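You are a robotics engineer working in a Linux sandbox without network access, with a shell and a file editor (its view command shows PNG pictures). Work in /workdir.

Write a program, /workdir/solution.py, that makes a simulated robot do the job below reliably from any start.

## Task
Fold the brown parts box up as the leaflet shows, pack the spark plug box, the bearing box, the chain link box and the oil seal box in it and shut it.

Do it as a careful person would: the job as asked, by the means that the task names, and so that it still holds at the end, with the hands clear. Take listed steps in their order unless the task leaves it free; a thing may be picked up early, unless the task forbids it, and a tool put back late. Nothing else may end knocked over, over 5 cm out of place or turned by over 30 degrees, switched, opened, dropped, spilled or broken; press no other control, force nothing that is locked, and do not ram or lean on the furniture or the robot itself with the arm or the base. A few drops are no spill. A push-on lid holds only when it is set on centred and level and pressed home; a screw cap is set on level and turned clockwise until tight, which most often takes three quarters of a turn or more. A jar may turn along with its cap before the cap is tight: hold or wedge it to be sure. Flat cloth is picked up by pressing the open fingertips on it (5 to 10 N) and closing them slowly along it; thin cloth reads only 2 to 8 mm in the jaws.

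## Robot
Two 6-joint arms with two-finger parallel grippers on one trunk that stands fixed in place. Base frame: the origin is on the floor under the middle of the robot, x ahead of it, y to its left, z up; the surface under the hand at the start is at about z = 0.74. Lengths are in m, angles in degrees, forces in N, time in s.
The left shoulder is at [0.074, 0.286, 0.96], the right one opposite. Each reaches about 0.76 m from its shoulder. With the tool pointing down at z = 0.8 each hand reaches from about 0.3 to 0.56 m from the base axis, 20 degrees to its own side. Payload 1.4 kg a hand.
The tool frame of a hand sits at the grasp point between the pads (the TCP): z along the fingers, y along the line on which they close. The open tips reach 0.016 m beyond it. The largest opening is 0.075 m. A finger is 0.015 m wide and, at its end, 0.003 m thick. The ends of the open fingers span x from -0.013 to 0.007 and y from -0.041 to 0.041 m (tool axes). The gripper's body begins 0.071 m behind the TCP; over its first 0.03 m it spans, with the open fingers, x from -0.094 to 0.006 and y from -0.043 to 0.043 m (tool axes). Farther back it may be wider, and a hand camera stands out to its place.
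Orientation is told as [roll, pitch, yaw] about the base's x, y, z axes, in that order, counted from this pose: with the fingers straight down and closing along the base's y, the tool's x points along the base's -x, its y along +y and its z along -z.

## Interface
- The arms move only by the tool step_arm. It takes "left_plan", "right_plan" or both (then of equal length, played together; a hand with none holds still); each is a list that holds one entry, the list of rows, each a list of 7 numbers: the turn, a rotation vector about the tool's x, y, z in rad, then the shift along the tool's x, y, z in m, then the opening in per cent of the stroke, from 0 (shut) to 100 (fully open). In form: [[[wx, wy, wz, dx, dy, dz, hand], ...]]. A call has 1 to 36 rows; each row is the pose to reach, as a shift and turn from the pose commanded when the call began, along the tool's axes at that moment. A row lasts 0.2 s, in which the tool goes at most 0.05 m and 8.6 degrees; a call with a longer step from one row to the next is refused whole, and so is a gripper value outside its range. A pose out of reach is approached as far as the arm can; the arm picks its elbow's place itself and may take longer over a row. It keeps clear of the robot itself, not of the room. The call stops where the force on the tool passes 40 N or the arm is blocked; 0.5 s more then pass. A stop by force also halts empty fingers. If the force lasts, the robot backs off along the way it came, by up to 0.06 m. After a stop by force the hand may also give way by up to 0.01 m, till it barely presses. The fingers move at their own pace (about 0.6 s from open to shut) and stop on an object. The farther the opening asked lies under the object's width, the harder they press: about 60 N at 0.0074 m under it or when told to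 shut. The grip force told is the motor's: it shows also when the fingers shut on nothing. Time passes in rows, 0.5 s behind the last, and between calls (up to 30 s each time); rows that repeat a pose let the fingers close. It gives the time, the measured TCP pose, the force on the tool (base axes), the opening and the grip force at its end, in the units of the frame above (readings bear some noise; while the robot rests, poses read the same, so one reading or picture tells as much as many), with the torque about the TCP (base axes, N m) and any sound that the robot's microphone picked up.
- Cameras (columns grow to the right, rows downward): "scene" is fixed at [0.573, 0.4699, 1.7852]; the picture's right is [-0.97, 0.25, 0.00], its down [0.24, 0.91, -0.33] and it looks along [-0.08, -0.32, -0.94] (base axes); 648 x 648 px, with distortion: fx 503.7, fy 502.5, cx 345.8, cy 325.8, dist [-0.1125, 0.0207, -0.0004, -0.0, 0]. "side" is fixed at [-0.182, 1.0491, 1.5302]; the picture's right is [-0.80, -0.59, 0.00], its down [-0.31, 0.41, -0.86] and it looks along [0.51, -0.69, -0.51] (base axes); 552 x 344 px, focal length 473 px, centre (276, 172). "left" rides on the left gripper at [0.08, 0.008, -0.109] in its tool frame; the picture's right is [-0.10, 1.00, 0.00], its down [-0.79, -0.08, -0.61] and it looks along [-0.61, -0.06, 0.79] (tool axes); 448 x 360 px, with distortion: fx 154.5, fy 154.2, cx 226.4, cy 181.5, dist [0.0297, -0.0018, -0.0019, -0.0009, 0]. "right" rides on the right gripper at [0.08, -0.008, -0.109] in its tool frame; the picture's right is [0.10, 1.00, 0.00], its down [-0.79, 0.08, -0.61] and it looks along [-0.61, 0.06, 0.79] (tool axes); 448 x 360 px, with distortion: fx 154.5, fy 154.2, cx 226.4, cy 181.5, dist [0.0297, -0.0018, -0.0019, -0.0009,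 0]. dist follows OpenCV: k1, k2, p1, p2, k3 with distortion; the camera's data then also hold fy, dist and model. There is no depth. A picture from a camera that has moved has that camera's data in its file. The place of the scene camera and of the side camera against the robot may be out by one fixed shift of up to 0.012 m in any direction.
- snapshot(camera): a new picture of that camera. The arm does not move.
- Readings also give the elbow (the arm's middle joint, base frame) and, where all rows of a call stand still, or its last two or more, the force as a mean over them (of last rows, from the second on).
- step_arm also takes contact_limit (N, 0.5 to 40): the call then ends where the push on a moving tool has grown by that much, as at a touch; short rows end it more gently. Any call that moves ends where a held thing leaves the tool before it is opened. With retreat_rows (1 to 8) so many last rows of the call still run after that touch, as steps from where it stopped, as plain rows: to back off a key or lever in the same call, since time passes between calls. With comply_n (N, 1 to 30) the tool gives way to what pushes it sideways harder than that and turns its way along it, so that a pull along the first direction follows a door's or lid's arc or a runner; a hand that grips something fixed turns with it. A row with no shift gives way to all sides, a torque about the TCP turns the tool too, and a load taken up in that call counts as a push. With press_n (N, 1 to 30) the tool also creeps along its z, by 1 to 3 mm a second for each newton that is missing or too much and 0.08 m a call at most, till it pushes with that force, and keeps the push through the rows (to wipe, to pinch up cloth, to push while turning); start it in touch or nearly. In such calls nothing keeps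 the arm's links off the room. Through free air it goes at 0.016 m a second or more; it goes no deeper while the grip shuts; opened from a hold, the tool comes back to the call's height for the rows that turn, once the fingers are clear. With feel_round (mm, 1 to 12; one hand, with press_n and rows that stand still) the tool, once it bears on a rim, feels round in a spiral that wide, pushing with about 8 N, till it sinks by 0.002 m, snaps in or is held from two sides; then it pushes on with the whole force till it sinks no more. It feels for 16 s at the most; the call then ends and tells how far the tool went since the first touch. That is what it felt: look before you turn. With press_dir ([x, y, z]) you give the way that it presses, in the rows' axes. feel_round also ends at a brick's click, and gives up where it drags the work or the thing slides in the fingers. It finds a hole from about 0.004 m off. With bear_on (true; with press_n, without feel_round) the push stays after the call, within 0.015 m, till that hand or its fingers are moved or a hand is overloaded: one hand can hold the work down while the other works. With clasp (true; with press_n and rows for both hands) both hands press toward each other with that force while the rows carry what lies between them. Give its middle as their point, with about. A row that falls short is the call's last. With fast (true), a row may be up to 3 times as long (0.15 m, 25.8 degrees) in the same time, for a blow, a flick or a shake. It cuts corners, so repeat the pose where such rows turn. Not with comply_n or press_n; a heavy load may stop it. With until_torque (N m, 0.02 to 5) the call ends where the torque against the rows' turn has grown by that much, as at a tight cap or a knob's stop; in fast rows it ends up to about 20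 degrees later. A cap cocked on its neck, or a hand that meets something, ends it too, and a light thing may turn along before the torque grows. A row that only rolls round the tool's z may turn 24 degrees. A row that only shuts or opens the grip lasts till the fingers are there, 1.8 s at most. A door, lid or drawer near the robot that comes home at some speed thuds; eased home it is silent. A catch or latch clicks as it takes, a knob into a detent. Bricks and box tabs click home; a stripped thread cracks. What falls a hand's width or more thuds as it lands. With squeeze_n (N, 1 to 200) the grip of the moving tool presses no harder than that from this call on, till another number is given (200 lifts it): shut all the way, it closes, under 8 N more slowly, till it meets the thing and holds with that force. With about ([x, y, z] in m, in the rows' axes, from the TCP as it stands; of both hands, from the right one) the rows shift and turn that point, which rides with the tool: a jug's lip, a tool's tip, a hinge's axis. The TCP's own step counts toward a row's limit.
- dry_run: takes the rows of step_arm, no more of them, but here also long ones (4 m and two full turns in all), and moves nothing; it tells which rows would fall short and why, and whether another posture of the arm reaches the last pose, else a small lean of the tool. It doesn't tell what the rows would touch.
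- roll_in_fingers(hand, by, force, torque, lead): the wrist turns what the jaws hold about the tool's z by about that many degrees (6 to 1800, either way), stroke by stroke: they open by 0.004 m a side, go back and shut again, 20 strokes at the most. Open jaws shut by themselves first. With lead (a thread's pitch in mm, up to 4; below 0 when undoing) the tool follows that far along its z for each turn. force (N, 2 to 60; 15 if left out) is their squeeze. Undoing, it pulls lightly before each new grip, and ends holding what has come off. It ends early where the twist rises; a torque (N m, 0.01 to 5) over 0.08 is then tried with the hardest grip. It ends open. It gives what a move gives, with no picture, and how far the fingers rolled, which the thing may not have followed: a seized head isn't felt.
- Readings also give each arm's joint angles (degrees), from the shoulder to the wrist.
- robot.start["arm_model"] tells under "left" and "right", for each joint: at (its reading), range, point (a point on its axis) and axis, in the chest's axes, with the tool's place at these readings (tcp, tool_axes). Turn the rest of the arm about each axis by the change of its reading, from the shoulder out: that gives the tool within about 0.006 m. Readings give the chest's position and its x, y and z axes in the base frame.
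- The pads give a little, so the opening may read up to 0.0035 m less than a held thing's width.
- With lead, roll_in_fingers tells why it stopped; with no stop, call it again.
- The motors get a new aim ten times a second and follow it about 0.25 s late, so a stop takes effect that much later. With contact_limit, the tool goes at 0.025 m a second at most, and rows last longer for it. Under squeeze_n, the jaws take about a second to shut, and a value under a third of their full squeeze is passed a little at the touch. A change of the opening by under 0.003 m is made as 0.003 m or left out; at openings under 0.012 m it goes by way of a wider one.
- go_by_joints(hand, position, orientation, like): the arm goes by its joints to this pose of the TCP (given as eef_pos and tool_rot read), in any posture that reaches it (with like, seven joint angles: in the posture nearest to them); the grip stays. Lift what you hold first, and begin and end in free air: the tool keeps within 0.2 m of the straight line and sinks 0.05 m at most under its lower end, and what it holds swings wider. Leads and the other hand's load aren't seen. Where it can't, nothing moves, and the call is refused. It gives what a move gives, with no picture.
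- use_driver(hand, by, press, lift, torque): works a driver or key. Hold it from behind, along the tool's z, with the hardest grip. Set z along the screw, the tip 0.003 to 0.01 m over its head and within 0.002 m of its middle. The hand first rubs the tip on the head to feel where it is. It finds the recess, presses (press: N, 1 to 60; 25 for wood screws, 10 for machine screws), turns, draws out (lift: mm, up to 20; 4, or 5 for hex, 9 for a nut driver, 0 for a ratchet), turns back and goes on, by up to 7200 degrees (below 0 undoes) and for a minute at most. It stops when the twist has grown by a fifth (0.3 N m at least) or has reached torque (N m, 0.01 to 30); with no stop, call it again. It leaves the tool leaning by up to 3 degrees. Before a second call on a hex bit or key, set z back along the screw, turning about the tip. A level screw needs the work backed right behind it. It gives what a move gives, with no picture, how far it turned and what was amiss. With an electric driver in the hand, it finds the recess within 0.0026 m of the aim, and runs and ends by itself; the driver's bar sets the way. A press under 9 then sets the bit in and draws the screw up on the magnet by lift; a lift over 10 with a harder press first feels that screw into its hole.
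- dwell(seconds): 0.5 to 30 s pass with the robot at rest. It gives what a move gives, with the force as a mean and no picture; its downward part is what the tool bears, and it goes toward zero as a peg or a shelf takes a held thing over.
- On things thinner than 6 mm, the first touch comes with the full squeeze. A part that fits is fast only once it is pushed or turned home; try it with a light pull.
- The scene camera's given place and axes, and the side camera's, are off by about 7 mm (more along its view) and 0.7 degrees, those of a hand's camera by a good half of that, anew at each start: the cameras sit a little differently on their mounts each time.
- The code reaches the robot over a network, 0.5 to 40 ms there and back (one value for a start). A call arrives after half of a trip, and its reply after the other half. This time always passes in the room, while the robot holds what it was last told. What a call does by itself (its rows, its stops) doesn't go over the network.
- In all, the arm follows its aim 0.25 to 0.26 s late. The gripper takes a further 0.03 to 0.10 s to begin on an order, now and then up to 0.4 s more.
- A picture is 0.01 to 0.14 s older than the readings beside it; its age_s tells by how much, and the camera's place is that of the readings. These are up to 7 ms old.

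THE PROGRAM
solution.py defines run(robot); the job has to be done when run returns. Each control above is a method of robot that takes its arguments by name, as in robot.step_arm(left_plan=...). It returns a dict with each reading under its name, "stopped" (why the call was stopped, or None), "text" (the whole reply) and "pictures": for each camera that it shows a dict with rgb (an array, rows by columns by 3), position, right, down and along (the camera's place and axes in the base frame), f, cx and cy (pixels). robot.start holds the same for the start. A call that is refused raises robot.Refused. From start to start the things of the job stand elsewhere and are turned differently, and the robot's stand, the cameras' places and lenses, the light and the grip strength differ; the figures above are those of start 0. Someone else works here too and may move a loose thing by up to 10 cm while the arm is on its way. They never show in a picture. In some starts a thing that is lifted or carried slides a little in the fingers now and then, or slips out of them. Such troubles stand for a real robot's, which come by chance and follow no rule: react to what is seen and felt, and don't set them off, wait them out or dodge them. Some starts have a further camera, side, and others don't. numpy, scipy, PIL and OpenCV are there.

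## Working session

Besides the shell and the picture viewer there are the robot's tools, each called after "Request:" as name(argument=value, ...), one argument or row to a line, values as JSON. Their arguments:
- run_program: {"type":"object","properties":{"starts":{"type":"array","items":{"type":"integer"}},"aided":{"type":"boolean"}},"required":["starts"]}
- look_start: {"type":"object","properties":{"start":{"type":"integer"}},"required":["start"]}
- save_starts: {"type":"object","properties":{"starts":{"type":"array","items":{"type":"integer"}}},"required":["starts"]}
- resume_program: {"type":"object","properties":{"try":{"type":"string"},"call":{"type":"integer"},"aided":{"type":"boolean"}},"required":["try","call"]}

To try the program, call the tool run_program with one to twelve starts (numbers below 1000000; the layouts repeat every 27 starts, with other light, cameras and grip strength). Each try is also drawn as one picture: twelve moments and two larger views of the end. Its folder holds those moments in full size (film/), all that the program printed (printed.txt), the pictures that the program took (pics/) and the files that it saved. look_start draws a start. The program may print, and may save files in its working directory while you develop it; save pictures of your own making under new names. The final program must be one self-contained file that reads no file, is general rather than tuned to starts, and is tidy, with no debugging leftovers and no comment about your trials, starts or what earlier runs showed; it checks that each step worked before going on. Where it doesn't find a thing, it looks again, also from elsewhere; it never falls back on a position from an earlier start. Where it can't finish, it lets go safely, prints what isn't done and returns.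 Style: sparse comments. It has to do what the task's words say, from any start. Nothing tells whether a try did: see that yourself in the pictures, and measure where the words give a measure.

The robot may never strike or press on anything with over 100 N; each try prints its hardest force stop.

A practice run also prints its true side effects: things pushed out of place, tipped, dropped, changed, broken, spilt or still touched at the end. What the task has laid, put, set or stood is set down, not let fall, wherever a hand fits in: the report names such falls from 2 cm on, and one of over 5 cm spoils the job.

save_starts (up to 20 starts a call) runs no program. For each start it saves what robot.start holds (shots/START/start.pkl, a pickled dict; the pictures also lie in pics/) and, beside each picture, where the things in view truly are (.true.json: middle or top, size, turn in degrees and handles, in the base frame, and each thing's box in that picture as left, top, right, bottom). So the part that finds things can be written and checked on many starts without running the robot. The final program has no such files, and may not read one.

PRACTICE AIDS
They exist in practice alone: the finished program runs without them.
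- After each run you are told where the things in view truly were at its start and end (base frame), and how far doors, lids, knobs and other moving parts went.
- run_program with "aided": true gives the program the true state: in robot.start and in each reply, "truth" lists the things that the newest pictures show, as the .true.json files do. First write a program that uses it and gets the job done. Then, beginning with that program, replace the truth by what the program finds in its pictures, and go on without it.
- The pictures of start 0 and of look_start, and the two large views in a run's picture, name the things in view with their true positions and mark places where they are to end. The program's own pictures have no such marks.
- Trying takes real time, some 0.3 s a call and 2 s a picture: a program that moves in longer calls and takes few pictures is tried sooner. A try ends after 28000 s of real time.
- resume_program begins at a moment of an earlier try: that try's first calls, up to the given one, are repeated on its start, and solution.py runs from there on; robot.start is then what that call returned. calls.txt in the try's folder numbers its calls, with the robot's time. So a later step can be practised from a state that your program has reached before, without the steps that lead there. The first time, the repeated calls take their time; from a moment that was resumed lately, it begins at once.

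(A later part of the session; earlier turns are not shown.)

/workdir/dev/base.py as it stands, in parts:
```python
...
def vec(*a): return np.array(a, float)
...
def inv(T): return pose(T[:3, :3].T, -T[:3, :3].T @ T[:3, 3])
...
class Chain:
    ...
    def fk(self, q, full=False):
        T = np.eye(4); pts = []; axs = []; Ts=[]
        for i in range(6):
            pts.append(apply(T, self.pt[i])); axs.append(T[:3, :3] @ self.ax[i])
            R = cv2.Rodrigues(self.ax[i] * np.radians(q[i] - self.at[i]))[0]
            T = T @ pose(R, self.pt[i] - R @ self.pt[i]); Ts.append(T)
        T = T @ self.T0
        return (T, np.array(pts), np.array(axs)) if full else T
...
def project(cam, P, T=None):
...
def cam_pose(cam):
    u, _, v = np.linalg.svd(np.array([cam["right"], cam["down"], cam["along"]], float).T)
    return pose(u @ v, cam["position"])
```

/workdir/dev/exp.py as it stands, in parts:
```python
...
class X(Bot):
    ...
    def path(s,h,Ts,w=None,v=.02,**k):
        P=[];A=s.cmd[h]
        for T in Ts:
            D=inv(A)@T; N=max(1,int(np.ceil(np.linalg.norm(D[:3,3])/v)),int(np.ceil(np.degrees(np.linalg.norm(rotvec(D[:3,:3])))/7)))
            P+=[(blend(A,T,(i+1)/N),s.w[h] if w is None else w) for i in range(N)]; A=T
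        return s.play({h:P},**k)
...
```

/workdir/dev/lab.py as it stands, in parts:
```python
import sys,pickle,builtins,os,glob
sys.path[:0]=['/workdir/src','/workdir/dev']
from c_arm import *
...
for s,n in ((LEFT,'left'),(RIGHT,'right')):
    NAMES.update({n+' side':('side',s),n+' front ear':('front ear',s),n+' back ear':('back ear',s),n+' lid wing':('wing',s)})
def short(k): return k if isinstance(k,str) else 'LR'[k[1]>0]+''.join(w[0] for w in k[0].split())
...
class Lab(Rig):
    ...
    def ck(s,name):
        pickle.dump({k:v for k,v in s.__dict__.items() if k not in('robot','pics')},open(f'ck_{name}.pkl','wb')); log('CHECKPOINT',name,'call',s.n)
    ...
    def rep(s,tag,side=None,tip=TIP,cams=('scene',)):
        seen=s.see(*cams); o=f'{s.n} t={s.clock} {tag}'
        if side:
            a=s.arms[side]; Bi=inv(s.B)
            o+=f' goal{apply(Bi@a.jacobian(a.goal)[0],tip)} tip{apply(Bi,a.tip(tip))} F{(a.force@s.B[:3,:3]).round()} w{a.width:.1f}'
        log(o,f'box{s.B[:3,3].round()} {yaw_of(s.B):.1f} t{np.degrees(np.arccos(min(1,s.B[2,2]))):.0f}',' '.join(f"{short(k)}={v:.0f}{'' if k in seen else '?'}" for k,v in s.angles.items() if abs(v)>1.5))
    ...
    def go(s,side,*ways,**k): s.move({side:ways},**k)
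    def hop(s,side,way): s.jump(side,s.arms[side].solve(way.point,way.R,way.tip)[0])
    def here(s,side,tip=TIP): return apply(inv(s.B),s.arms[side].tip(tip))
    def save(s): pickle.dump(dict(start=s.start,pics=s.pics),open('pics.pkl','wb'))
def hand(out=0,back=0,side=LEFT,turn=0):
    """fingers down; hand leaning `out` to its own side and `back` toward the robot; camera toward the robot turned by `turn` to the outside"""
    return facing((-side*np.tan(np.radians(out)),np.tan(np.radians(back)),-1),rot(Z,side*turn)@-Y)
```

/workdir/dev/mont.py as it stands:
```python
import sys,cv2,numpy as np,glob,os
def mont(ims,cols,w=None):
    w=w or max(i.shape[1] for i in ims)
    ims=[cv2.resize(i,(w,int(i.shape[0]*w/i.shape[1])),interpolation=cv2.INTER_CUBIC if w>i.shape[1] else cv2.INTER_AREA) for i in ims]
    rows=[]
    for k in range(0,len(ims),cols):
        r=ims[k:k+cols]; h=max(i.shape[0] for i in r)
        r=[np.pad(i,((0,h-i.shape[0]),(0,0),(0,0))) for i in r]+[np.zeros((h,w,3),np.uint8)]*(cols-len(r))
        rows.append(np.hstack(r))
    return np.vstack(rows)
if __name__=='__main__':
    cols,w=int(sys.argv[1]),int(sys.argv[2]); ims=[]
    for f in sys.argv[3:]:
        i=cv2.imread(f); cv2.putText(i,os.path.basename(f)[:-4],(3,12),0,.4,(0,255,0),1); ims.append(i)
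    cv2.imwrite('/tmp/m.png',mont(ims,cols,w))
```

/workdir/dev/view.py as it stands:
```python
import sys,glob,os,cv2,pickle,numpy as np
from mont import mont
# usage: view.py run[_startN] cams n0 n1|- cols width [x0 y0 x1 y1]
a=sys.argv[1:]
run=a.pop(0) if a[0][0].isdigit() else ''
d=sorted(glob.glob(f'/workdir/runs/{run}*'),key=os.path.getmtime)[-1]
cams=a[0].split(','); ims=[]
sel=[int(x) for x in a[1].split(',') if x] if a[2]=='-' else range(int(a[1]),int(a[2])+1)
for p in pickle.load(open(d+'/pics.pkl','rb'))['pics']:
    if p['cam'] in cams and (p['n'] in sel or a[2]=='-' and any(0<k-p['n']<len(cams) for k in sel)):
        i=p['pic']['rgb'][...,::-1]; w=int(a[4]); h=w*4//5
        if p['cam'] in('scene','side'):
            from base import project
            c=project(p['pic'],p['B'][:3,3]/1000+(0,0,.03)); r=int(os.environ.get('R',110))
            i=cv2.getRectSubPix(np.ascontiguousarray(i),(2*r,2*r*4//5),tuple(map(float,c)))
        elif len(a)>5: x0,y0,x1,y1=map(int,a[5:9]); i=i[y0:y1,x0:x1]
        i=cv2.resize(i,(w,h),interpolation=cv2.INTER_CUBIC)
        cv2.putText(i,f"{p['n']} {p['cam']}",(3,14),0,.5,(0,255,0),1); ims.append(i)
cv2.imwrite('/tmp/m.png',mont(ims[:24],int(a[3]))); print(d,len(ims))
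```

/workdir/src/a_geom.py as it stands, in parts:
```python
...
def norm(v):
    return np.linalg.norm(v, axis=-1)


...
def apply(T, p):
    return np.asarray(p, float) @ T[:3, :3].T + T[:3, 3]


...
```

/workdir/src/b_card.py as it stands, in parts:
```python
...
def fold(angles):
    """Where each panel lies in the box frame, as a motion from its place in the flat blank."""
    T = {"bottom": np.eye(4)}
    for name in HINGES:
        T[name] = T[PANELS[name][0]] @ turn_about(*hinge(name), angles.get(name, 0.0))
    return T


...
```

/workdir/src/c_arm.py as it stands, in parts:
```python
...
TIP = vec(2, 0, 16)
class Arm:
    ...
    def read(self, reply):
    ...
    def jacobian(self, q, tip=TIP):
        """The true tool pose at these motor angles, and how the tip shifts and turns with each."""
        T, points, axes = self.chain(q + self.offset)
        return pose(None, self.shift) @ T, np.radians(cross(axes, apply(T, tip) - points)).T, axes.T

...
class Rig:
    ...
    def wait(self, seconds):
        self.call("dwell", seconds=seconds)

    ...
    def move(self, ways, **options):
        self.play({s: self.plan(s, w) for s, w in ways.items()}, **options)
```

```bash
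cd /workdir; dev/ll | sed 's/ t=[0-9.]*//' 
```

```text
== 020_start0
trial 1 [96.5  0.   0. ] 30 26
7 seat goal[147.9   0.7  -0. ] tip[147.4   0.   -1.1] F[ 0.  4. 13.] w30.4 box[434.  36. 740.] -107.8 t0 
9 in goal[148.    0.   -1.1] tip[143.2  -1.1  -0.5] F[8. 8. 9.] w31.2 box[434.  36. 740.] -107.8 t0 
11 lift0 goal[148.    0.   -1.1] tip[141.5  -0.    2.2] F[11.  5. -1.] w31.2 box[434.  36. 740.] -107.8 t0 
13 lift6 goal[147.7  -0.    4.3] tip[141.4   0.1   9.1] F[12.  4. -6.] w31.2 box[434.  36. 740.] -107.8 t0 Rs=8
15 lift12 goal[146.9  -0.    9.6] tip[140.3   0.3  14.4] F[12.  2. -6.] w31.2 box[434.  36. 740.] -107.8 t0 Rs=14
17 lift18 goal[145.5  -0.   14.8] tip[138.7  -0.3  19.2] F[13.  4. -4.] w31.2 box[434.  36. 740.] -107.8 t0 Rs=20
19 lift24 goal[143.5  -0.   19.8] tip[136.8  -0.6  24.5] F[13.  5. -3.] w31.2 box[434.  36. 740.] -107.8 t0 Rs=27
21 lift30 goal[141.1  -0.   24.7] tip[134.6  -0.4  28.6] F[11.  4. -1.] w31.2 box[434.  36. 740.] -107.8 t0 Rs=32
23 lift40 goal[136.  -0.  32.] tip[128.2  -0.6  37.3] F[11.  3.  1.] w31.2 box[434.  36. 740.] -107.8 t0 Rs=45
25 lift50 goal[129.6  -0.   38.4] tip[119.6  -1.2  43.9] F[11.  2.  7.] w31.2 box[434.  36. 740.] -107.8 t0 Rs=58
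27 off goal[158.   0.  80.] tip[156.    1.5  79. ] F[-5.  4. -1.] w30.4 box[434.  36. 740.] -107.8 t0 Rs=32
trial -1 [-96.5   0.    0. ] 30 26
33 seat goal[-147.9    0.3    0. ] tip[-145.2    0.1   -2.4] F[-0.  8.  9.] w30.4 box[434.  36. 740.] -107.6 t0 Rs=32
35 in goal[-147.9   -0.7   -2.4] tip[-138.6   -0.6   -3.6] F[-13.  -2.  17.] w31.2 box[434.  36. 740.] -107.8 t0 Rs=32
37 lift0 goal[-148.    -0.    -2.4] tip[-138.5    0.3   -1.6] F[-14.   2.   6.] w31.2 box[434.  36. 740.] -107.8 t0 Rs=32
39 lift6 goal[-147.7   -0.     2.9] tip[-137.7   -0.5    1.2] F[-14.   4.  -4.] w31.2 box[434.  36. 740.] -107.8 t0 Rs=32
41 lift12 goal[-146.9   -0.     8.3] tip[-136.9    0.1    7. ] F[-17.   9.  -3.] w31.6 box[434.  36. 740.] -107.8 t0 Rs=32 Ls=8
43 lift18 goal[-145.5   -0.    13.5] tip[-136.2   -0.1   12. ] F[-17.  10.  -3.] w31.6 box[434.  36. 740.] -107.8 t0 Rs=32 Ls=13
45 lift24 goal[-143.5   -0.    18.5] tip[-134.7   -0.1   16.1] F[-18.   1.  -3.] w31.6 box[434.  36. 740.] -107.8 t0 Rs=32 Ls=18
47 lift30 goal[-141.1   -0.    23.3] tip[-132.3    0.1   21.5] F[-17.   7.   0.] w31.6 box[434.  36. 740.] -107.8 t0 Rs=32 Ls=26
49 lift40 goal[-136.    -0.    30.7] tip[-128.3    0.2   28.2] F[-17.   2.   3.] w31.2 box[434.  36. 740.] -107.8 t0 Rs=32 Ls=35
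51 lift50 goal[-129.6   -0.    37. ] tip[-120.     0.8   38. ] F[-15.   2.   8.] w31.2 box[434.  36. 740.] -107.8 t0 Rs=32 Ls=51
53 off goal[-158.   -0.   80.] tip[-160.8    0.1   78.2] F[-1.  2. -3.] w30.4 box[434.  36. 740.] -107.8 t0 Rs=32 Ls=23
57 pressed goal[ 2.4 29.1  3. ] tip[ 2.3 24.5 -0.7] F[ 2.  5. 16.] w0.0 box[436.  38. 740.] -107.8 t0 Rs=32 Ls=23
59 drag5 goal[-0. 30.  3.] tip[-1.2 25.4 -0.5] F[ 3. -7. 14.] w0.0 box[436.  38. 740.] -107.8 t0 Rs=32 Ls=23
61 drag10 goal[-0. 30.  3.] tip[-2.5 25.3 -1. ] F[ 9.  4. 17.] w0.0 box[436.  38. 740.] -107.8 t0 Rs=32 Ls=23
63 drag15 goal[ 6.9 29.   3. ] tip[-2.6 24.9 -1. ] F[ 8.  3. 14.] w0.0 box[439.  44. 740.] -108.2 t0 Rs=31 Ls=23
65 drag20 goal[16.7 28.   3. ] tip[-3.4 25.4 -1.2] F[ 8.  2. 15.] w0.0 box[443.  53. 740.] -108.2 t0 Rs=31 Ls=23
== 020_start19
trial 1 [118. -68.   0.] 30 8
7 seat goal[ 118.1 -128.8   -0. ] tip[ 119.3 -132.6    0.6] F[-3. -5. 15.] w30.4 box[424.  46. 740.] -104.1 t0 
9 in goal[ 118.  -129.     0.6] tip[ 118.5 -132.4    0.9] F[-1. -5. 11.] w30.4 box[424.  46. 740.] -104.1 t0 
11 lift0 goal[ 118.  -129.     0.6] tip[ 120.4 -123.9    2.6] F[-7. -1. -2.] w30.4 box[424.  46. 740.] -104.1 t0 
13 lift6 goal[ 118.  -128.7    7. ] tip[ 119.9 -122.6    8.3] F[-1. -5. -4.] w30.4 box[424.  46. 740.] -104.1 t0 Rfe=6
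15 lift12 goal[ 118.  -127.7   13.3] tip[ 119.8 -121.8   14.4] F[-0. -3. -4.] w30.4 box[424.  46. 740.] -104.1 t0 Rfe=11
17 lift18 goal[ 118.  -126.    19.5] tip[ 119.9 -119.6   20.9] F[-1. -5. -2.] w30.4 box[424.  46. 740.] -104.1 t0 Rfe=18
19 lift24 goal[ 118.  -123.7   25.4] tip[ 119.8 -117.4   26.8] F[-2. -6. -3.] w30.4 box[424.  46. 740.] -104.1 t0 Rfe=24
21 lift30 goal[ 118.  -120.8   31.1] tip[ 120.4 -114.6   31.9] F[-1. -4. -2.] w30.4 box[424.  46. 740.] -104.1 t0 Rfe=30
23 lift40 goal[ 117.9 -115.    39.8] tip[ 119.7 -108.4   41.3] F[-2. -5. -1.] w30.4 box[425.  45. 740.] -104.1 t0 Rfe=40
25 lift50 goal[ 118.  -107.2   47.4] tip[ 119.9 -101.2   48.5] F[-1. -3. -1.] w30.4 box[425.  45. 740.] -104.1 t0 Rfe=51
27 off goal[ 118. -139.   80.] tip[ 119.2 -140.6   80. ] F[-6.  2. -2.] w30.1 box[425.  45. 740.] -104.1 t0 Rfe=22
trial -1 [-118.  -68.    0.] 30 8
33 seat goal[-119.3 -128.7   -0. ] tip[-119.2 -136.6    0.4] F[ 2. -5. 18.] w30.1 box[425.  45. 740.] -103.8 t0 Rfe=22
35 in goal[-118.  -129.     0.4] tip[-119.  -135.2    1.2] F[-0. -7.  9.] w30.4 box[425.  45. 740.] -103.8 t0 Rfe=22
37 lift0 goal[-118.  -129.     0.4] tip[-117.7 -128.3    2.2] F[ 1. -4. -2.] w30.2 box[425.  45. 740.] -103.8 t0 Rfe=22
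39 lift6 goal[-117.9 -128.5    6.7] tip[-117.  -126.9   10. ] F[ 2.  1. -4.] w30.2 box[425.  45. 740.] -103.7 t0 Rfe=22 Lfe=8
41 lift12 goal[-118.  -127.7   13.1] tip[-117.7 -126.4   15.5] F[ 2. -3. -4.] w30.4 box[425.  45. 740.] -103.7 t0 Rfe=22 Lfe=13
43 lift18 goal[-118.  -126.    19.2] tip[-118.2 -124.1   21.5] F[ 0. -2. -4.] w30.2 box[425.  45. 740.] -103.7 t0 Rfe=22 Lfe=19
45 lift24 goal[-117.2 -124.7   25.2] tip[-118.  -121.9   28.1] F[ 2. -3. -3.] w30.4 box[425.  45. 740.] -104.0 t0 Rfe=22 Lfe=26
47 lift30 goal[-117.5 -121.1   30.9] tip[-117.9 -119.7   32.9] F[ 3. -4. -3.] w30.4 box[425.  45. 740.] -104.1 t0 Rfe=22 Lfe=31
49 lift40 goal[-118.  -114.7   39.6] tip[-118.  -112.7   41.4] F[ 1. -2. -3.] w30.2 box[425.  45. 740.] -104.1 t0 Rfe=22 Lfe=41
51 lift50 goal[-118.  -107.2   47.1] tip[-118.  -104.1   49.8] F[-1. -4. -1.] w30.2 box[425.  45. 740.] -104.1 t0 Rfe=22 Lfe=53
53 off goal[-118. -139.   80.] tip[-117.1 -136.2   80.2] F[ 0.  6. -1.] w30.0 box[425.  45. 740.] -104.1 t0 Rfe=22 Lfe=23
57 pressed goal[ 0.4 29.1  3. ] tip[-0.1 26.   0.5] F[ 2.  6. 15.] w0.0 box[426.  46. 740.] -104.1 t0 Rfe=22 Lfe=23
59 drag5 goal[-0. 30.  3.] tip[-2.3 26.9  1. ] F[ 2. -5. 14.] w0.0 box[426.  46. 740.] -104.1 t0 Rfe=22 Lfe=23
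61 drag10 goal[-0. 30.  3.] tip[-3.6 26.6  0.3] F[ 6. -1. 17.] w0.0 box[426.  46. 740.] -104.1 t0 Rfe=22 Lfe=23
63 drag15 goal[ 3.  29.7  3. ] tip[-3.3 26.8  0.6] F[10.  3. 17.] w0.0 box[427.  48. 740.] -104.1 t0 Rfe=22 Lfe=23
65 drag20 goal[ 9.5 28.9  3. ] tip[-4.4 26.7  0.6] F[ 8. -0. 15.] w0.0 box[430.  55. 740.] -104.3 t0 Rfe=22 Lfe=23
```

```bash
cd /workdir; cat > dev/prim.py <<'E'
from lab import *
def finger(w):
    z=np.arange(16,-72,-2.); t=np.interp(-z,[-16,0,20,38,55,71],[1.4,3.9,8.7,16,26,26]); back=np.maximum(z-19,-70)
    P=[np.c_[x+0*z,s*(w/2+y)+0*z,z] for s in(1,-1) for x in (8,back,(8+back)/2) for y in (0,t)]
    return np.vstack(P)
def inside(name,p,m=0):
    O=np.array(PANELS[name][3],float); E=np.roll(O,-1,0)-O; d=p[:,None,:2]-O
    c=(E[:,0]*d[...,1]-E[:,1]*d[...,0])/norm(E); a=np.sign(np.sum(O[:,0]*np.roll(O[:,1],-1)-O[:,1]*np.roll(O[:,0],-1)))
    return (a*c>-m).all(1)
def touch(angles,name,x,y,R,tip=TIP,w=0):
    T=fold(angles)[name]; P=apply(T,(x,y,0)); L=apply(inv(T),(finger(w)-tip)@R.T+P)
    k=inside(name,L,.5); return P-T[:3,2]*max(0,L[k,2].max()),T[:3,2]
def hold(b,s,x,y,out=20,back=10,N=20,f=(0,0),turn=0,z=3):
    R=hand(out,back,s,turn); b.held=(s,vec(x,y,z),R)
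    b.go(s,b.W(vec(x,y,z)-R[:,2]*70,R,w=0),b.W(vec(x,y,z)-R[:,2]*8,R),b.W((x,y,z),R,v=40),b.W((x,y,z),R,push=(0,0,-N)),b.W((x,y,z),R,push=(*f,-N)))
def unhold(b,up=85):
    s,p,R=b.held; b.go(s,b.W(p,R),b.W(p-R[:,2]*up,R))
def lift(b,s,H,u,L,R,w,F,fmax,top):
    W=b.W; cam=(b.arms[s].name,); H=vec(*H,0); u=vec(*u,0)
    tip=TIP+(0,np.sign(R[:,1]@u)*w/2,0)
    b.go(s,W(H+u*(L+10)+70*Z,R,tip,w),W(H+u*(L+10)+20*Z,R,tip),W(H+u*(L+7)+6*Z,R,tip,v=40),W(H+u*(L+6),R,tip,v=25),W(H+u*L,R,tip,v=20,push=-3*u-2*Z),W(H+u*L,R,tip,push=-3*u-12*Z))
    z=b.here(s,tip)[2]; ways=[W(H+u*L+z*Z,R,tip,push=-F*u-14*Z)]
    for a in range(0,top+1,5):
        f=min(fmax,a/5); r=u*cos(a)+Z*sin(a); t=Z*cos(a)-u*sin(a); c=u*cos(a/2)+Z*sin(a/2)
        ways.append(W(H+r*L+z*Z,R,tip,push=-F*min(1,1.3-a/70)*c+f*t,v=20*L/50))
    b.go(s,*ways); b.rep(f'lift{a}',s,tip,cam)
    p=b.here(s,tip); b.go(s,W(p,R,tip),W(H+u*(L+10)+p[2]*.7*Z,R,tip)); b.rep('off',s,tip,cam)
def sweep(b,s,name,x,y,R,A,f=3,v=50,hinge=None,tip=TIP,w=0,lead=0):
    ways=[]
    for a in A:
        p,n=touch({**b.angles,(hinge or name):a},name,x,y,R,tip,w); ways.append(b.W(p+n*lead,R,tip,w,push=f*n,v=v))
    return ways
def side(b,s,hold_s=5):
    W=b.W; cam=(b.arms[s].name,); k=('side',s)
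    b.move({s:[W((s*160,0,90),hand(10,5,s))],-s:[W((-s*40,0,90),hand(22,10,-s),w=0)]})
    hold(b,-s,-s*10,0,22,N=33,f=(s*8,0))
    lift(b,s,(s*96.5,0),(s,0),51.5,hand(8,0,s),30,26,2.5,40)
    R=hand(28,6,s)
    b.go(s,W((s*160,0,22),R,w=0),W((s*156,0,8),R),*sweep(b,s,k,s*138,0,R,range(20,141,10),f=4)); b.rep('138',s,TIP,cam)
    b.wait(hold_s)
    b.go(s,*sweep(b,s,k,s*140,0,R,(120,100,80,65),f=0),W((s*140,0,80),R)); b.rep('off',s,TIP,cam+('scene',))
def ear(b,s,e,top=150):
    W=b.W; cam=(b.arms[s].name,); k=('front ear' if e<0 else 'back ear',s)
    R=hand(8,18 if e<0 else 3,s)
    p,n=touch({**b.angles,k:-15},k,s*128,e*108,R)
    b.go(s,W((p[0],p[1],85),R,w=0),W(p,R),*sweep(b,s,k,s*128,e*108,R,range(0,top+1,15),f=1.2,v=70)); b.rep('ear',s,TIP,cam+('scene',))
    b.wait(2)
    w=sweep(b,s,k,s*128,e*108,R,range(top-15,60,-15),f=0,v=100); p=apply(inv(b.B),w[-1].point)
    b.go(s,*w,W(p-R[:,2]*50,R)); b.rep('off',s,TIP,cam+('scene',))
def which(robot): return {0.434:0,0.424:19,0.458:23}[robot.start['truth'][0]['centre'][0]]
E
cat > solution.py <<'E'
import sys
sys.path.insert(0,'/workdir/dev')
from prim import *
def run(robot):
    b=Lab(robot,which(robot))
    try:
        for s in (LEFT,RIGHT): b.hop(s,b.W((s*150,0,130),hand(10,10,s)))
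        side(b,RIGHT); unhold(b); side(b,LEFT); b.ck('sides')
        ear(b,LEFT,-1); unhold(b)
        b.move({RIGHT:[b.W((150,-60,100),hand(10,10,RIGHT))],LEFT:[b.W((-50,10,100),hand(20,10,LEFT))]})
        hold(b,LEFT,-10,20,22,N=15); ear(b,RIGHT,-1)
        b.rep('ears',cams=('left','right','scene','side')); b.ck('ears')
    finally: b.save()
E
```

```text
(no output)
```

Request:
run_program(
  starts=[0],
  aided=true,
)

```text
start 0: the program ran to its end; ended at 83 s after 50 calls; force stops 0; side effects: pk box is still touched; picture: runs/021_start0/film.png
truly, at the start (base frame, m): brown parts box middle [0.434, 0.036, 0.741], turned -108.0 degrees; spark plug box middle [0.468, -0.346, 0.76], turned 53.0 degrees; brown parts box inside top [0.436, 0.035, 0.743], turned -108.0 degrees; bearing box middle [0.519, -0.279, 0.758], turned 53.0 degrees; chain link box middle [0.375, -0.276, 0.758], turned 53.0 degrees; oil seal box middle [0.427, -0.209, 0.757], turned 53.0 degrees; brown parts box inner wall middle [0.287, 0.083, 0.741], turned to -0.0 degrees (shut 90.0, open 0.0); brown parts box wall top middle [0.314, 0.074, 0.741], turned to -0.0 degrees (shut 90.0, open 0.0); brown parts box front wall middle [0.341, 0.066, 0.741], turned to -0.0 degrees (shut 90.0, open 0.0); brown parts box right front ear middle [0.304, -0.051, 0.741], turned to -0.0 degrees (shut 90.0, open 0.0); brown parts box right side middle [0.397, -0.08, 0.741], turned to 0.0 degrees (shut 90.0, open 0.0); brown parts box left front ear middle [0.378, 0.182, 0.741], turned to -0.0 degrees (shut 90.0, open 0.0); order board middle [0.449, -0.276, 0.744], turned 53.0 degrees; brown parts box left side middle [0.471, 0.152, 0.741], turned to 0.0 degrees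 (shut 90.0, open 0.0); brown parts box back wall middle [0.527, 0.006, 0.741], turned to -0.0 degrees (shut 90.0, open 0.0); brown parts box right back ear middle [0.489, -0.11, 0.741], turned to 0.0 degrees (shut 90.0, open 0.0)
truly, at the end (base frame, m): brown parts box middle [0.442, 0.038, 0.741], turned -107.0 degrees; spark plug box middle [0.468, -0.346, 0.76], turned 53.0 degrees; brown parts box inside top [0.444, 0.038, 0.743], turned -107.0 degrees; bearing box middle [0.519, -0.279, 0.758], turned 53.0 degrees; chain link box middle [0.375, -0.276, 0.758], turned 53.0 degrees; oil seal box middle [0.427, -0.209, 0.757], turned 53.0 degrees; brown parts box right front ear middle [0.32, -0.028, 0.767], turned to 3.2 degrees (shut 90.0, open 0.0); brown parts box back wall middle [0.535, 0.009, 0.742], turned to 0.0 degrees (shut 90.0, open 0.0); brown parts box left side middle [0.473, 0.136, 0.767], turned to 77.9 degrees (shut 90.0, open 0.0); brown parts box left back ear middle [0.565, 0.107, 0.766], turned to -1.3 degrees (shut 90.0, open 0.0); brown parts box front wall middle [0.349, 0.067, 0.742], turned to 0.1 degrees (shut 90.0, open 0.0); brown parts box wall top middle [0.322, 0.076, 0.742], turned to 0.6 degrees (shut 90.0, open 0.0); brown parts box right side middle [0.412, -0.058, 0.767], turned to 78.8 degrees (shut 90.0, open 0.0); brown parts box inner wall middle [0.295, 0.084, 0.742], turned to 0.2 degrees (shut 90.0, open 0.0); brown parts box left front ear middle [0.379, 0.162, 0.767], turned to 4.9 degrees (shut 90.0, open 0.0); brown parts box right back ear middle [0.504, -0.088, 0.766], turned to -1.1 degrees (shut 90.0, open 0.0)
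truly, parts that move: brown parts box inner wall turns from 90 (shut) to 0 (open) degrees: -0 at the start, -0 to 0.2 on the way, 0.2 at the end; brown parts box wall top turns from 90 (shut) to 0 (open) degrees: -0 at the start, -0 to 0.6 on the way, 0.6 at the end; brown parts box front wall turns from 90 (shut) to 0 (open) degrees: -0 at the start, -0.7 to 0.1 on the way, 0.1 at the end; brown parts box right front ear turns from 90 (shut) to 0 (open) degrees: -0 at the start, -2.9 to 13.9 on the way, 3.2 at the end; brown parts box right side turns from 90 (shut) to 0 (open) degrees: 0 at the start, 0 to 135.9 on the way, 78.8 at the end; brown parts box left front ear turns from 90 (shut) to 0 (open) degrees: -0 at the start, -1.4 to 18.1 on the way, 4.9 at the end; brown parts box left side turns from 90 (shut) to 0 (open) degrees: 0 at the start, 0 to 135 on the way, 77.9 at the end; brown parts box back wall turns from 90 (shut) to 0 (open) degrees: -0 at the start, -0 to 0.2 on the way, 0 at the end
```

```bash
cd /workdir; dev/ll | sed 's/ t=[0-9.]*//'; cd dev; python view.py left,right,scene,side 25 200 6 270
```

```text
== 021_start0
7 lift40 goal[135.9   0.6  31.7] tip[132.4  -0.6  34.1] F[ 9.  3. -1.] w30.4 box[434.  36. 740.] -107.8 t0 Rs=40
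9 off goal[158.    0.   23.8] tip[157.8  -4.1  24.6] F[-3.  5. -3.] w30.0 box[434.  36. 740.] -107.8 t0 Rs=16
11 138 goal[66.2 -0.  30. ] tip[69.8 -1.7 29.4] F[ 8. -5.  5.] w0.0 box[434.  36. 740.] -107.8 t0 Rs=135
15 off goal[140.  -0.  80.] tip[137.1   2.5  80.3] F[-3.  4. -2.] w0.0 box[434.  36. 740.] -107.8 t0 Rs=79
21 lift40 goal[-134.8   -0.4   30.7] tip[-129.4   -1.1   30.2] F[-12.   9.   2.] w31.2 box[435.  37. 740.] -107.8 t0 Rs=79 Ls=38
23 off goal[-158.    -0.    21.2] tip[-159.9    0.7   20.1] F[ 0. -4.  2.] w30.4 box[435.  37. 740.] -107.8 t0 Rs=79 Ls=14
25 138 goal[-66.2   0.   30. ] tip[-67.4  -2.   29.1] F[-4. -2.  5.] w0.0 box[435.  37. 740.] -107.8 t0 Rs=79 Ls=134
29 off goal[-140.   -0.   80.] tip[-139.2    2.3   78.3] F[-1.  4. -2.] w0.0 box[435.  37. 740.] -107.8 t0 Rs=79 Ls=78
CHECKPOINT sides call 29
32 ear goal[-75.5 -39.1  38. ] tip[-92.  -88.7  31.9] F[ -4. -15.   5.] w0.0 box[436.  37. 740.] -107.8 t0 Rs=79 Lfe=18 Ls=96
36 off goal[ -64.1 -107.5   76.4] tip[ -66.1 -103.9   75.5] F[ 1.  4. -2.] w0.0 box[436.  37. 740.] -108.2 t0 Rs=79 Lfe=5 Ls=78
42 ear goal[ 72.4 -50.9  37.8] tip[ 94.4 -72.4  32.6] F[-1. -3.  0.] w0.0 box[444.  34. 740.] -105.0 t0 Rfe=14 Rs=100 Lfe=5 Ls=78
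46 off goal[  70.8 -101.2   73.8] tip[ 71.3 -96.4  73.8] F[ 0.  1. -3.] w0.0 box[442.  38. 740.] -107.2 t0 Rfe=3 Rs=79 Lfe=5 Ls=78
50 ears box[442.  38. 740.] -107.2 t0 Rfe=3 Rs=79 Lfe=5 Ls=78
CHECKPOINT ears call 50
/workdir/runs/021_start0 15
```

View /tmp/m.png

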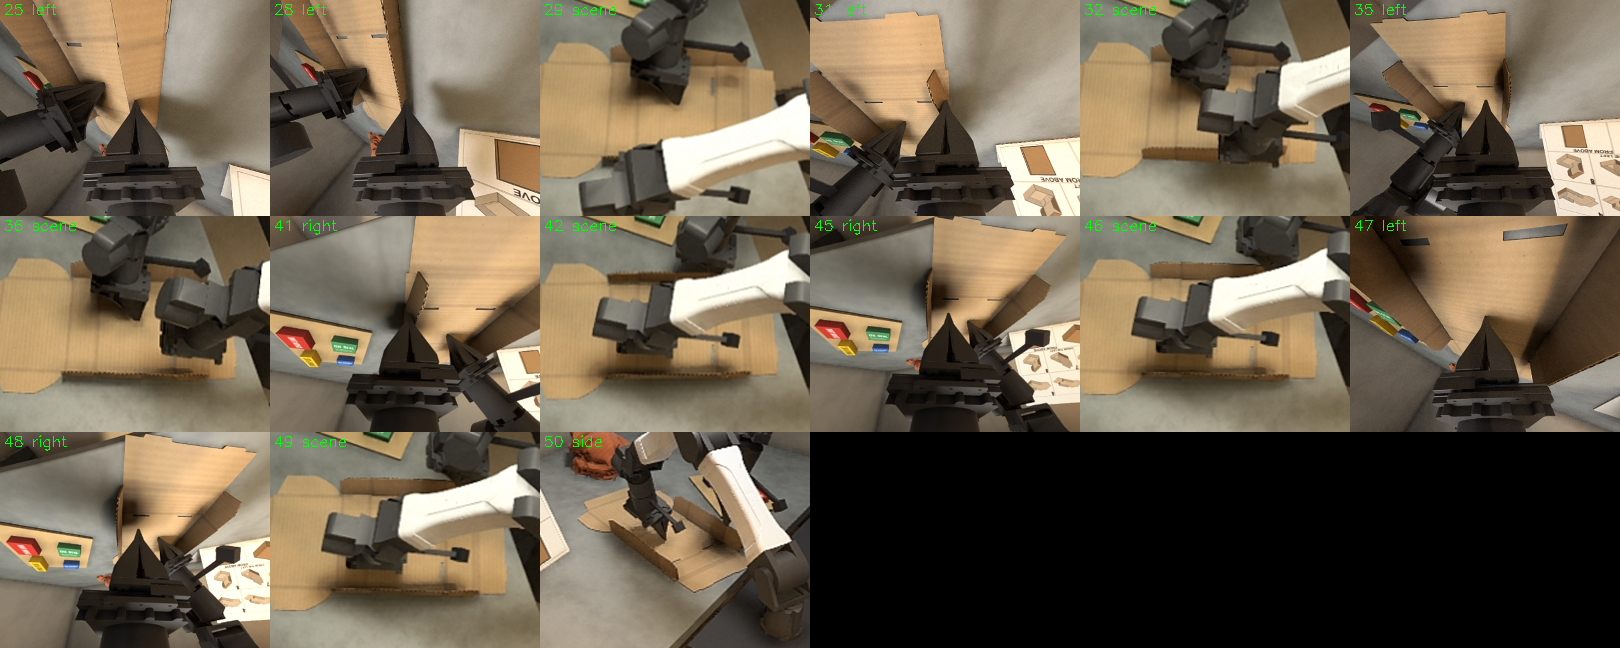

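```bash
cd /workdir; cat > dev/handview.py <<'E'
import sys; sys.path[:0]=['/workdir/dev','/workdir/src']
from prim import *
from base import project,cam_pose
from mont import mont
d=pickle.load(open('/workdir/runs/021_start0/pics.pkl','rb')); o=pickle.load(open('/workdir/dev/offs.pkl','rb'))
arms={s:Arm(d['start'],s) for s in(-1,1)}
for a in arms.values(): a.offset,a.shift=o[0,a.name][:6],o[0,a.name][6:]
ims=[]
for p in d['pics']:
    if p['n'] not in (28,35,45,29,50,36): continue
    c=p['pic']; C=cam_pose(c); C[:3,3]*=1000; k=4 if p['cam'] in('left','right') else 5
    if p['cam'] in('left','right'):
        s=-1 if p['cam']=='left' else 1; a=arms[s]; C=a.jacobian(p['q'][s])[0]@inv(a.fk(p['q'][s]))@C; t=-s
    else: t=1
    T=arms[t].jacobian(p['q'][t])[0]
    i=(255*(c['rgb'][...,::-1]/255.)**.45).astype('u1'); i=cv2.resize(i,None,fx=k,fy=k,interpolation=cv2.INTER_CUBIC)
    pr=lambda P:(project(c,apply(T,P),C)+.5)*k
    for u in pr(finger(0)[::2]): cv2.circle(i,tuple(u.astype(int)),1,(0,255,0),-1)
    B=np.array(list(itertools.product((-94,6),(-43,43),(-71,-101))),float); U=pr(B).astype(int)
    for m in range(8):
        for n in range(m):
            if (B[m]!=B[n]).sum()==1: cv2.line(i,tuple(U[m]),tuple(U[n]),(0,0,255))
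    cv2.circle(i,tuple(pr(vec(80,-8*t,-109)).astype(int)),4,(255,0,0))
    m=pr(vec(-10,0,-55)); ims.append(cv2.getRectSubPix(i,(540,540),tuple(map(float,m))))
cv2.imwrite('/tmp/m.png',mont(ims,3))
E
python dev/handview.py
```

```text
(no output)
```

View /tmp/m.png

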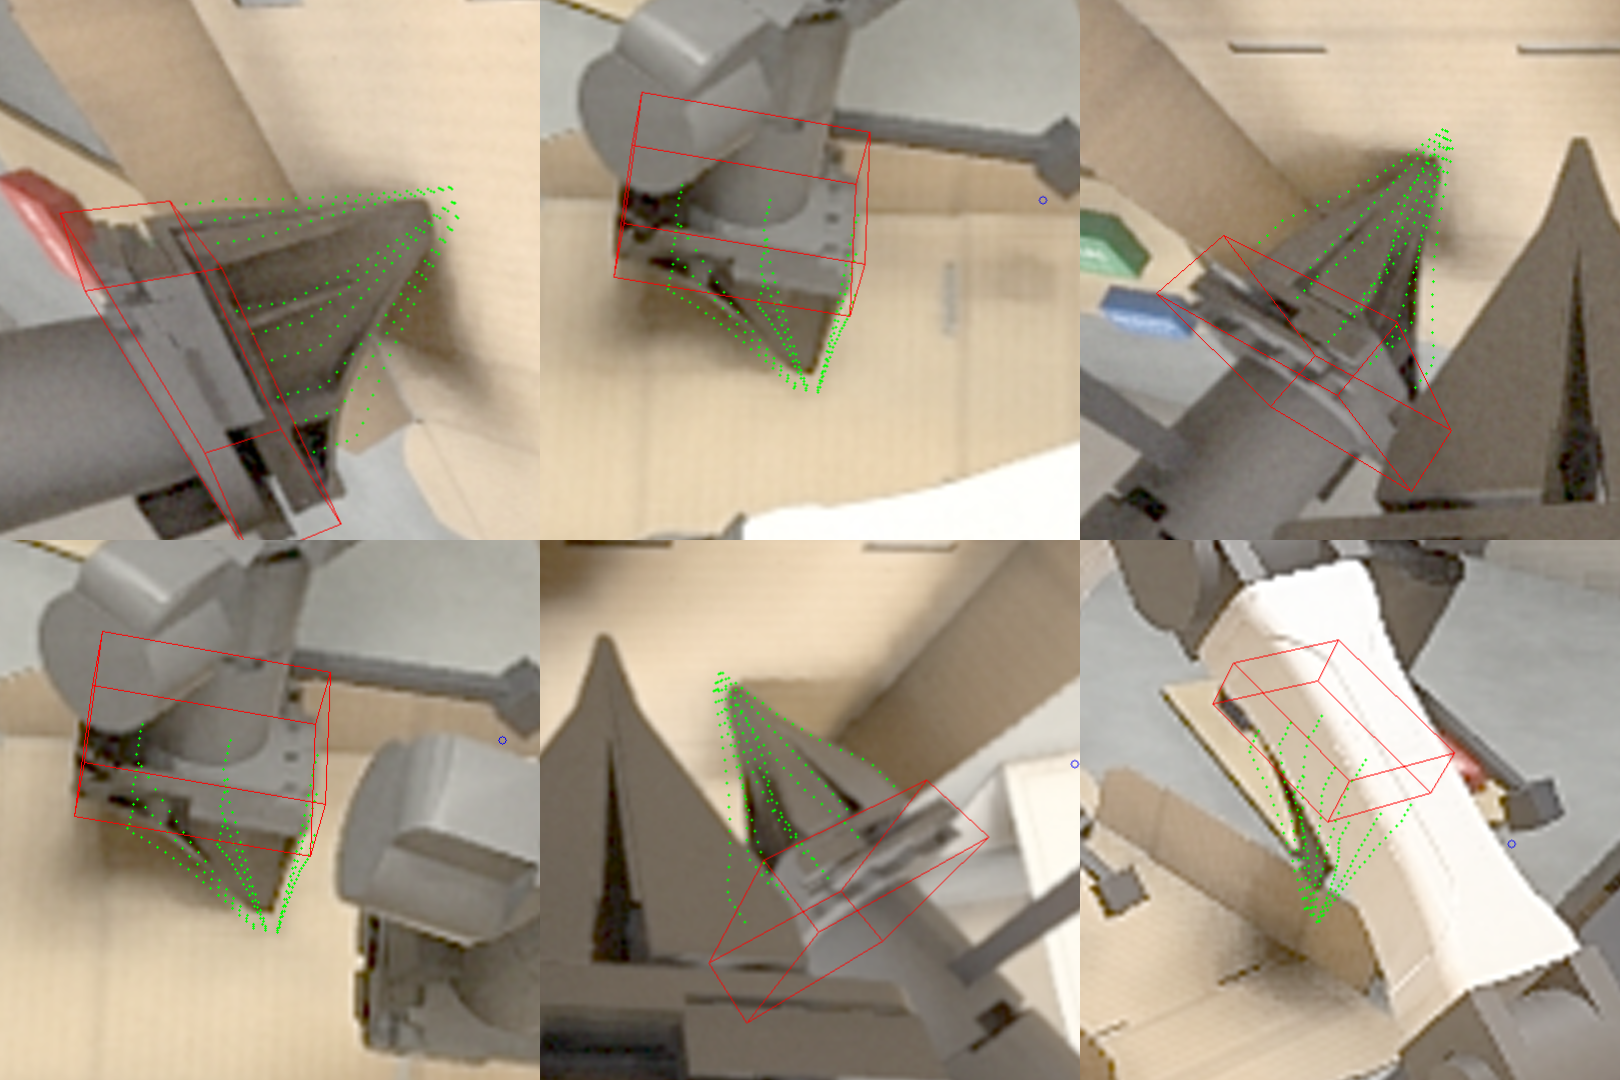

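```bash
cd /workdir; python - <<'E'
import re
s=open('dev/prim.py').read()
a=s.index('def ear(');b=s.index('def which')
s=s[:a]+'''def ear(b,s,e,top=150):
    W=b.W; cam=(b.arms[s].name,); k=('front ear' if e<0 else 'back ear',s)
    R=lambda a: hand(22-a/9,3,s,75) if e<0 else hand(12-a/12,3,s,0)
    def at(a,**o): return sweep(b,s,k,s*130,e*110,R(a),[a],**o)[0]
    p,n=touch({**b.angles,k:-15},k,s*130,e*110,R(-15))
    b.go(s,W((p[0],p[1],85),R(-15),w=0),W(p,R(-15)),*[at(a,f=1.2,v=70) for a in range(0,top+1,15)]); b.rep('ear',s,TIP,cam+('scene',))
    b.wait(2)
    w=[at(a,f=0,v=100) for a in range(top-15,60,-15)]; p=apply(inv(b.B),w[-1].point)
    b.go(s,*w,W(p+Z*50,R(70))); b.rep('off',s,TIP,cam+('scene',))
'''+s[b:]
open('dev/prim.py','w').write(s)
E
cat > solution.py <<'E'
import sys
sys.path.insert(0,'/workdir/dev')
from prim import *
def run(robot):
    b=Lab(robot,0,('021','sides'))
    try:
        ear(b,LEFT,-1); unhold(b)
        b.move({RIGHT:[b.W((150,-60,100),hand(10,10,RIGHT))],LEFT:[b.W((-50,10,100),hand(20,10,LEFT))]})
        hold(b,LEFT,-10,20,22,N=15); ear(b,RIGHT,-1)
        b.rep('ears',cams=('left','right','scene','side')); b.ck('ears')
    finally: b.save()
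E
```

```text
(no output)
```

Request:
resume_program(
  try="021_start0",
  call=29,
  aided=true,
)

```text
start 0: the program crashed; ended at 70 s after 5 calls; force stops 1, the hardest at 40 N; side effects: pk box is still touched; picture: runs/022_start0/film.png
truly, at the start (base frame, m): brown parts box middle [0.434, 0.036, 0.741], turned -108.0 degrees; spark plug box middle [0.468, -0.346, 0.76], turned 53.0 degrees; brown parts box inside top [0.436, 0.035, 0.743], turned -108.0 degrees; bearing box middle [0.519, -0.279, 0.758], turned 53.0 degrees; chain link box middle [0.375, -0.276, 0.758], turned 53.0 degrees; oil seal box middle [0.427, -0.209, 0.757], turned 53.0 degrees; brown parts box inner wall middle [0.287, 0.083, 0.741], turned to -0.0 degrees (shut 90.0, open 0.0); brown parts box wall top middle [0.314, 0.074, 0.741], turned to -0.0 degrees (shut 90.0, open 0.0); brown parts box front wall middle [0.341, 0.066, 0.741], turned to -0.0 degrees (shut 90.0, open 0.0); brown parts box right front ear middle [0.304, -0.051, 0.741], turned to -0.0 degrees (shut 90.0, open 0.0); brown parts box right side middle [0.397, -0.08, 0.741], turned to 0.0 degrees (shut 90.0, open 0.0); brown parts box left front ear middle [0.378, 0.182, 0.741], turned to -0.0 degrees (shut 90.0, open 0.0); order board middle [0.449, -0.276, 0.744], turned 53.0 degrees; brown parts box left side middle [0.471, 0.152, 0.741], turned to 0.0 degrees (shut 90.0, open 0.0); brown parts box back wall middle [0.527, 0.006, 0.741], turned to -0.0 degrees (shut 90.0, open 0.0); brown parts box right back ear middle [0.489, -0.11, 0.741], turned to 0.0 degrees (shut 90.0, open 0.0)
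truly, at the end (base frame, m): brown parts box middle [0.436, 0.039, 0.741], turned -108.0 degrees; spark plug box middle [0.468, -0.346, 0.76], turned 53.0 degrees; brown parts box inside top [0.438, 0.039, 0.743], turned -108.0 degrees; bearing box middle [0.519, -0.279, 0.758], turned 53.0 degrees; chain link box middle [0.375, -0.276, 0.758], turned 53.0 degrees; oil seal box middle [0.427, -0.209, 0.757], turned 53.0 degrees; brown parts box left front ear middle [0.374, 0.163, 0.767], turned to 7.8 degrees (shut 90.0, open 0.0); brown parts box right side middle [0.405, -0.057, 0.767], turned to 78.6 degrees (shut 90.0, open 0.0); brown parts box front wall middle [0.344, 0.07, 0.742], turned to 0.9 degrees (shut 90.0, open 0.0); brown parts box back wall middle [0.529, 0.009, 0.742], turned to 0.0 degrees (shut 90.0, open 0.0); brown parts box wall top middle [0.317, 0.079, 0.742], turned to 1.1 degrees (shut 90.0, open 0.0); brown parts box left side middle [0.468, 0.136, 0.767], turned to 78.2 degrees (shut 90.0, open 0.0); brown parts box inner wall middle [0.29, 0.088, 0.743], turned to 0.0 degrees (shut 90.0, open 0.0); brown parts box right front ear middle [0.312, -0.027, 0.766], turned to -1.1 degrees (shut 90.0, open 0.0); brown parts box right back ear middle [0.497, -0.088, 0.766], turned to -1.1 degrees (shut 90.0, open 0.0); brown parts box left back ear middle [0.56, 0.107, 0.766], turned to -1.4 degrees (shut 90.0, open 0.0)
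truly, parts that move: brown parts box inner wall turns from 90 (shut) to 0 (open) degrees: -0 at the start, -0 to -0 on the way, 0 at the end; brown parts box wall top turns from 90 (shut) to 0 (open) degrees: -0 at the start, -0 to 1.1 on the way, 1.1 at the end; brown parts box front wall turns from 90 (shut) to 0 (open) degrees: -0 at the start, -0 to 0.9 on the way, 0.9 at the end; brown parts box right front ear turns from 90 (shut) to 0 (open) degrees: -0 at the start, -2.9 to -0 on the way, -1.1 at the end; brown parts box right side turns from 90 (shut) to 0 (open) degrees: 0 at the start, 0 to 135.9 on the way, 78.6 at the end; brown parts box left front ear turns from 90 (shut) to 0 (open) degrees: -0 at the start, -1.4 to 22.6 on the way, 7.8 at the end; brown parts box left side turns from 90 (shut) to 0 (open) degrees: 0 at the start, 0 to 135 on the way, 78.2 at the end; brown parts box back wall turns from 90 (shut) to 0 (open) degrees: -0 at the start, -0 to -0 on the way, 0 at the end
Traceback (most recent call last):
  File "solution.py", line 7, in run
    ear(b,LEFT,-1); unhold(b)
    ~~~^^^^^^^^^^^
  File "/workdir/dev/prim.py", line 50, in ear
    b.go(s,*w,W(p+Z*50,R(70))); b.rep('off',s,TIP,cam+('scene',))
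    ~~~~^^^^^^^^^^^^^^^^^^^^^^
  File "/workdir/dev/lab.py", line 59, in go
    def go(s,side,*ways,**k): s.move({side:ways},**k)
                              ~~~~~~^^^^^^^^^^^^^^^^^
  File "/workdir/src/c_arm.py", line 167, in move
    self.play({s: self.plan(s, w) for s, w in ways.items()}, **options)
    ~~~~~~~~~^^^^^^^^^^^^^^^^^^^^^^^^^^^^^^^^^^^^^^^^^^^^^^^^^^^^^^^^^^
  File "/workdir/src/c_arm.py", line 164, in play
    raise Failed(f"the arm stopped: {stopped}")
a_geom.Failed: the arm stopped: stopped in row 8 (right hand): the force on the tool passed its limit at 40 N (the readings are from after the stop); the commanded pose is now the measured one
```

```bash
cd /workdir; dev/ll | sed 's/ t=[0-9.]*//'; cd dev; python view.py left,right,scene,side 25 200 6 270
```

```text
== 022_start0
32 ear goal[-76.6 -36.6  39.8] tip[-93.8 -86.9  45.8] F[ -2. -16.   8.] w0.0 box[436.  37. 740.] -107.9 t0 Rs=79 Lfe=22 Ls=95
   # 34 ['stops so far: 1, the hardest at 40 N', 'stopped in row 8 (right hand): the force on the tool passed its limit at 40 N (the readings are from after the stop); the commanded pose is now the measured one']
/workdir/runs/022_start0 2
```

View /tmp/m.png

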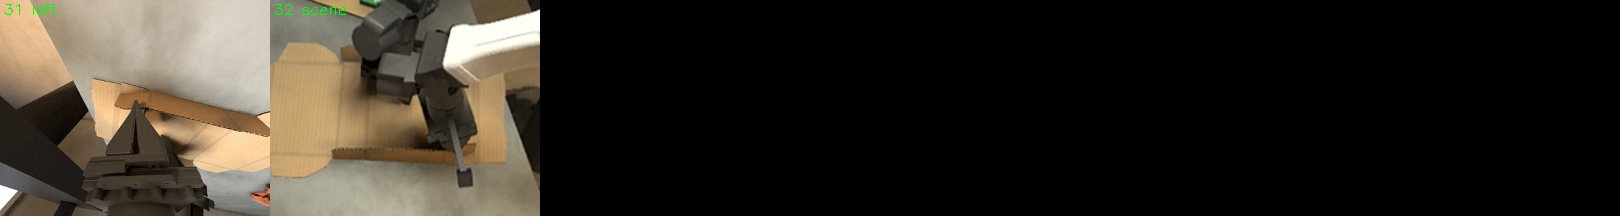

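```bash
cd /workdir; ls runs | tail -3; cat runs/022_start0/calls.txt | tail -8 | cut -c1-200; ls runs/022_start0 runs/022_start0/film
```

```text
020_start19
021_start0
022_start0
27 58.9 s step_arm
28 59.0 s snapshot
29 59.0 s snapshot
30 65.0 s step_arm
31 65.0 s snapshot
32 65.1 s snapshot
33 67.6 s dwell
34 69.9 s step_arm
runs/022_start0:
calls.txt
film
film.png
log.txt
pics
pics.pkl
printed.txt
solution.py

runs/022_start0/film:
00_0s.png
01_7s.png
02_15s.png
03_27s.png
04_33s.png
05_39s.png
06_44s.png
07_51s.png
08_56s.png
09_65s.png
10_65s.png
11_70s.png
```

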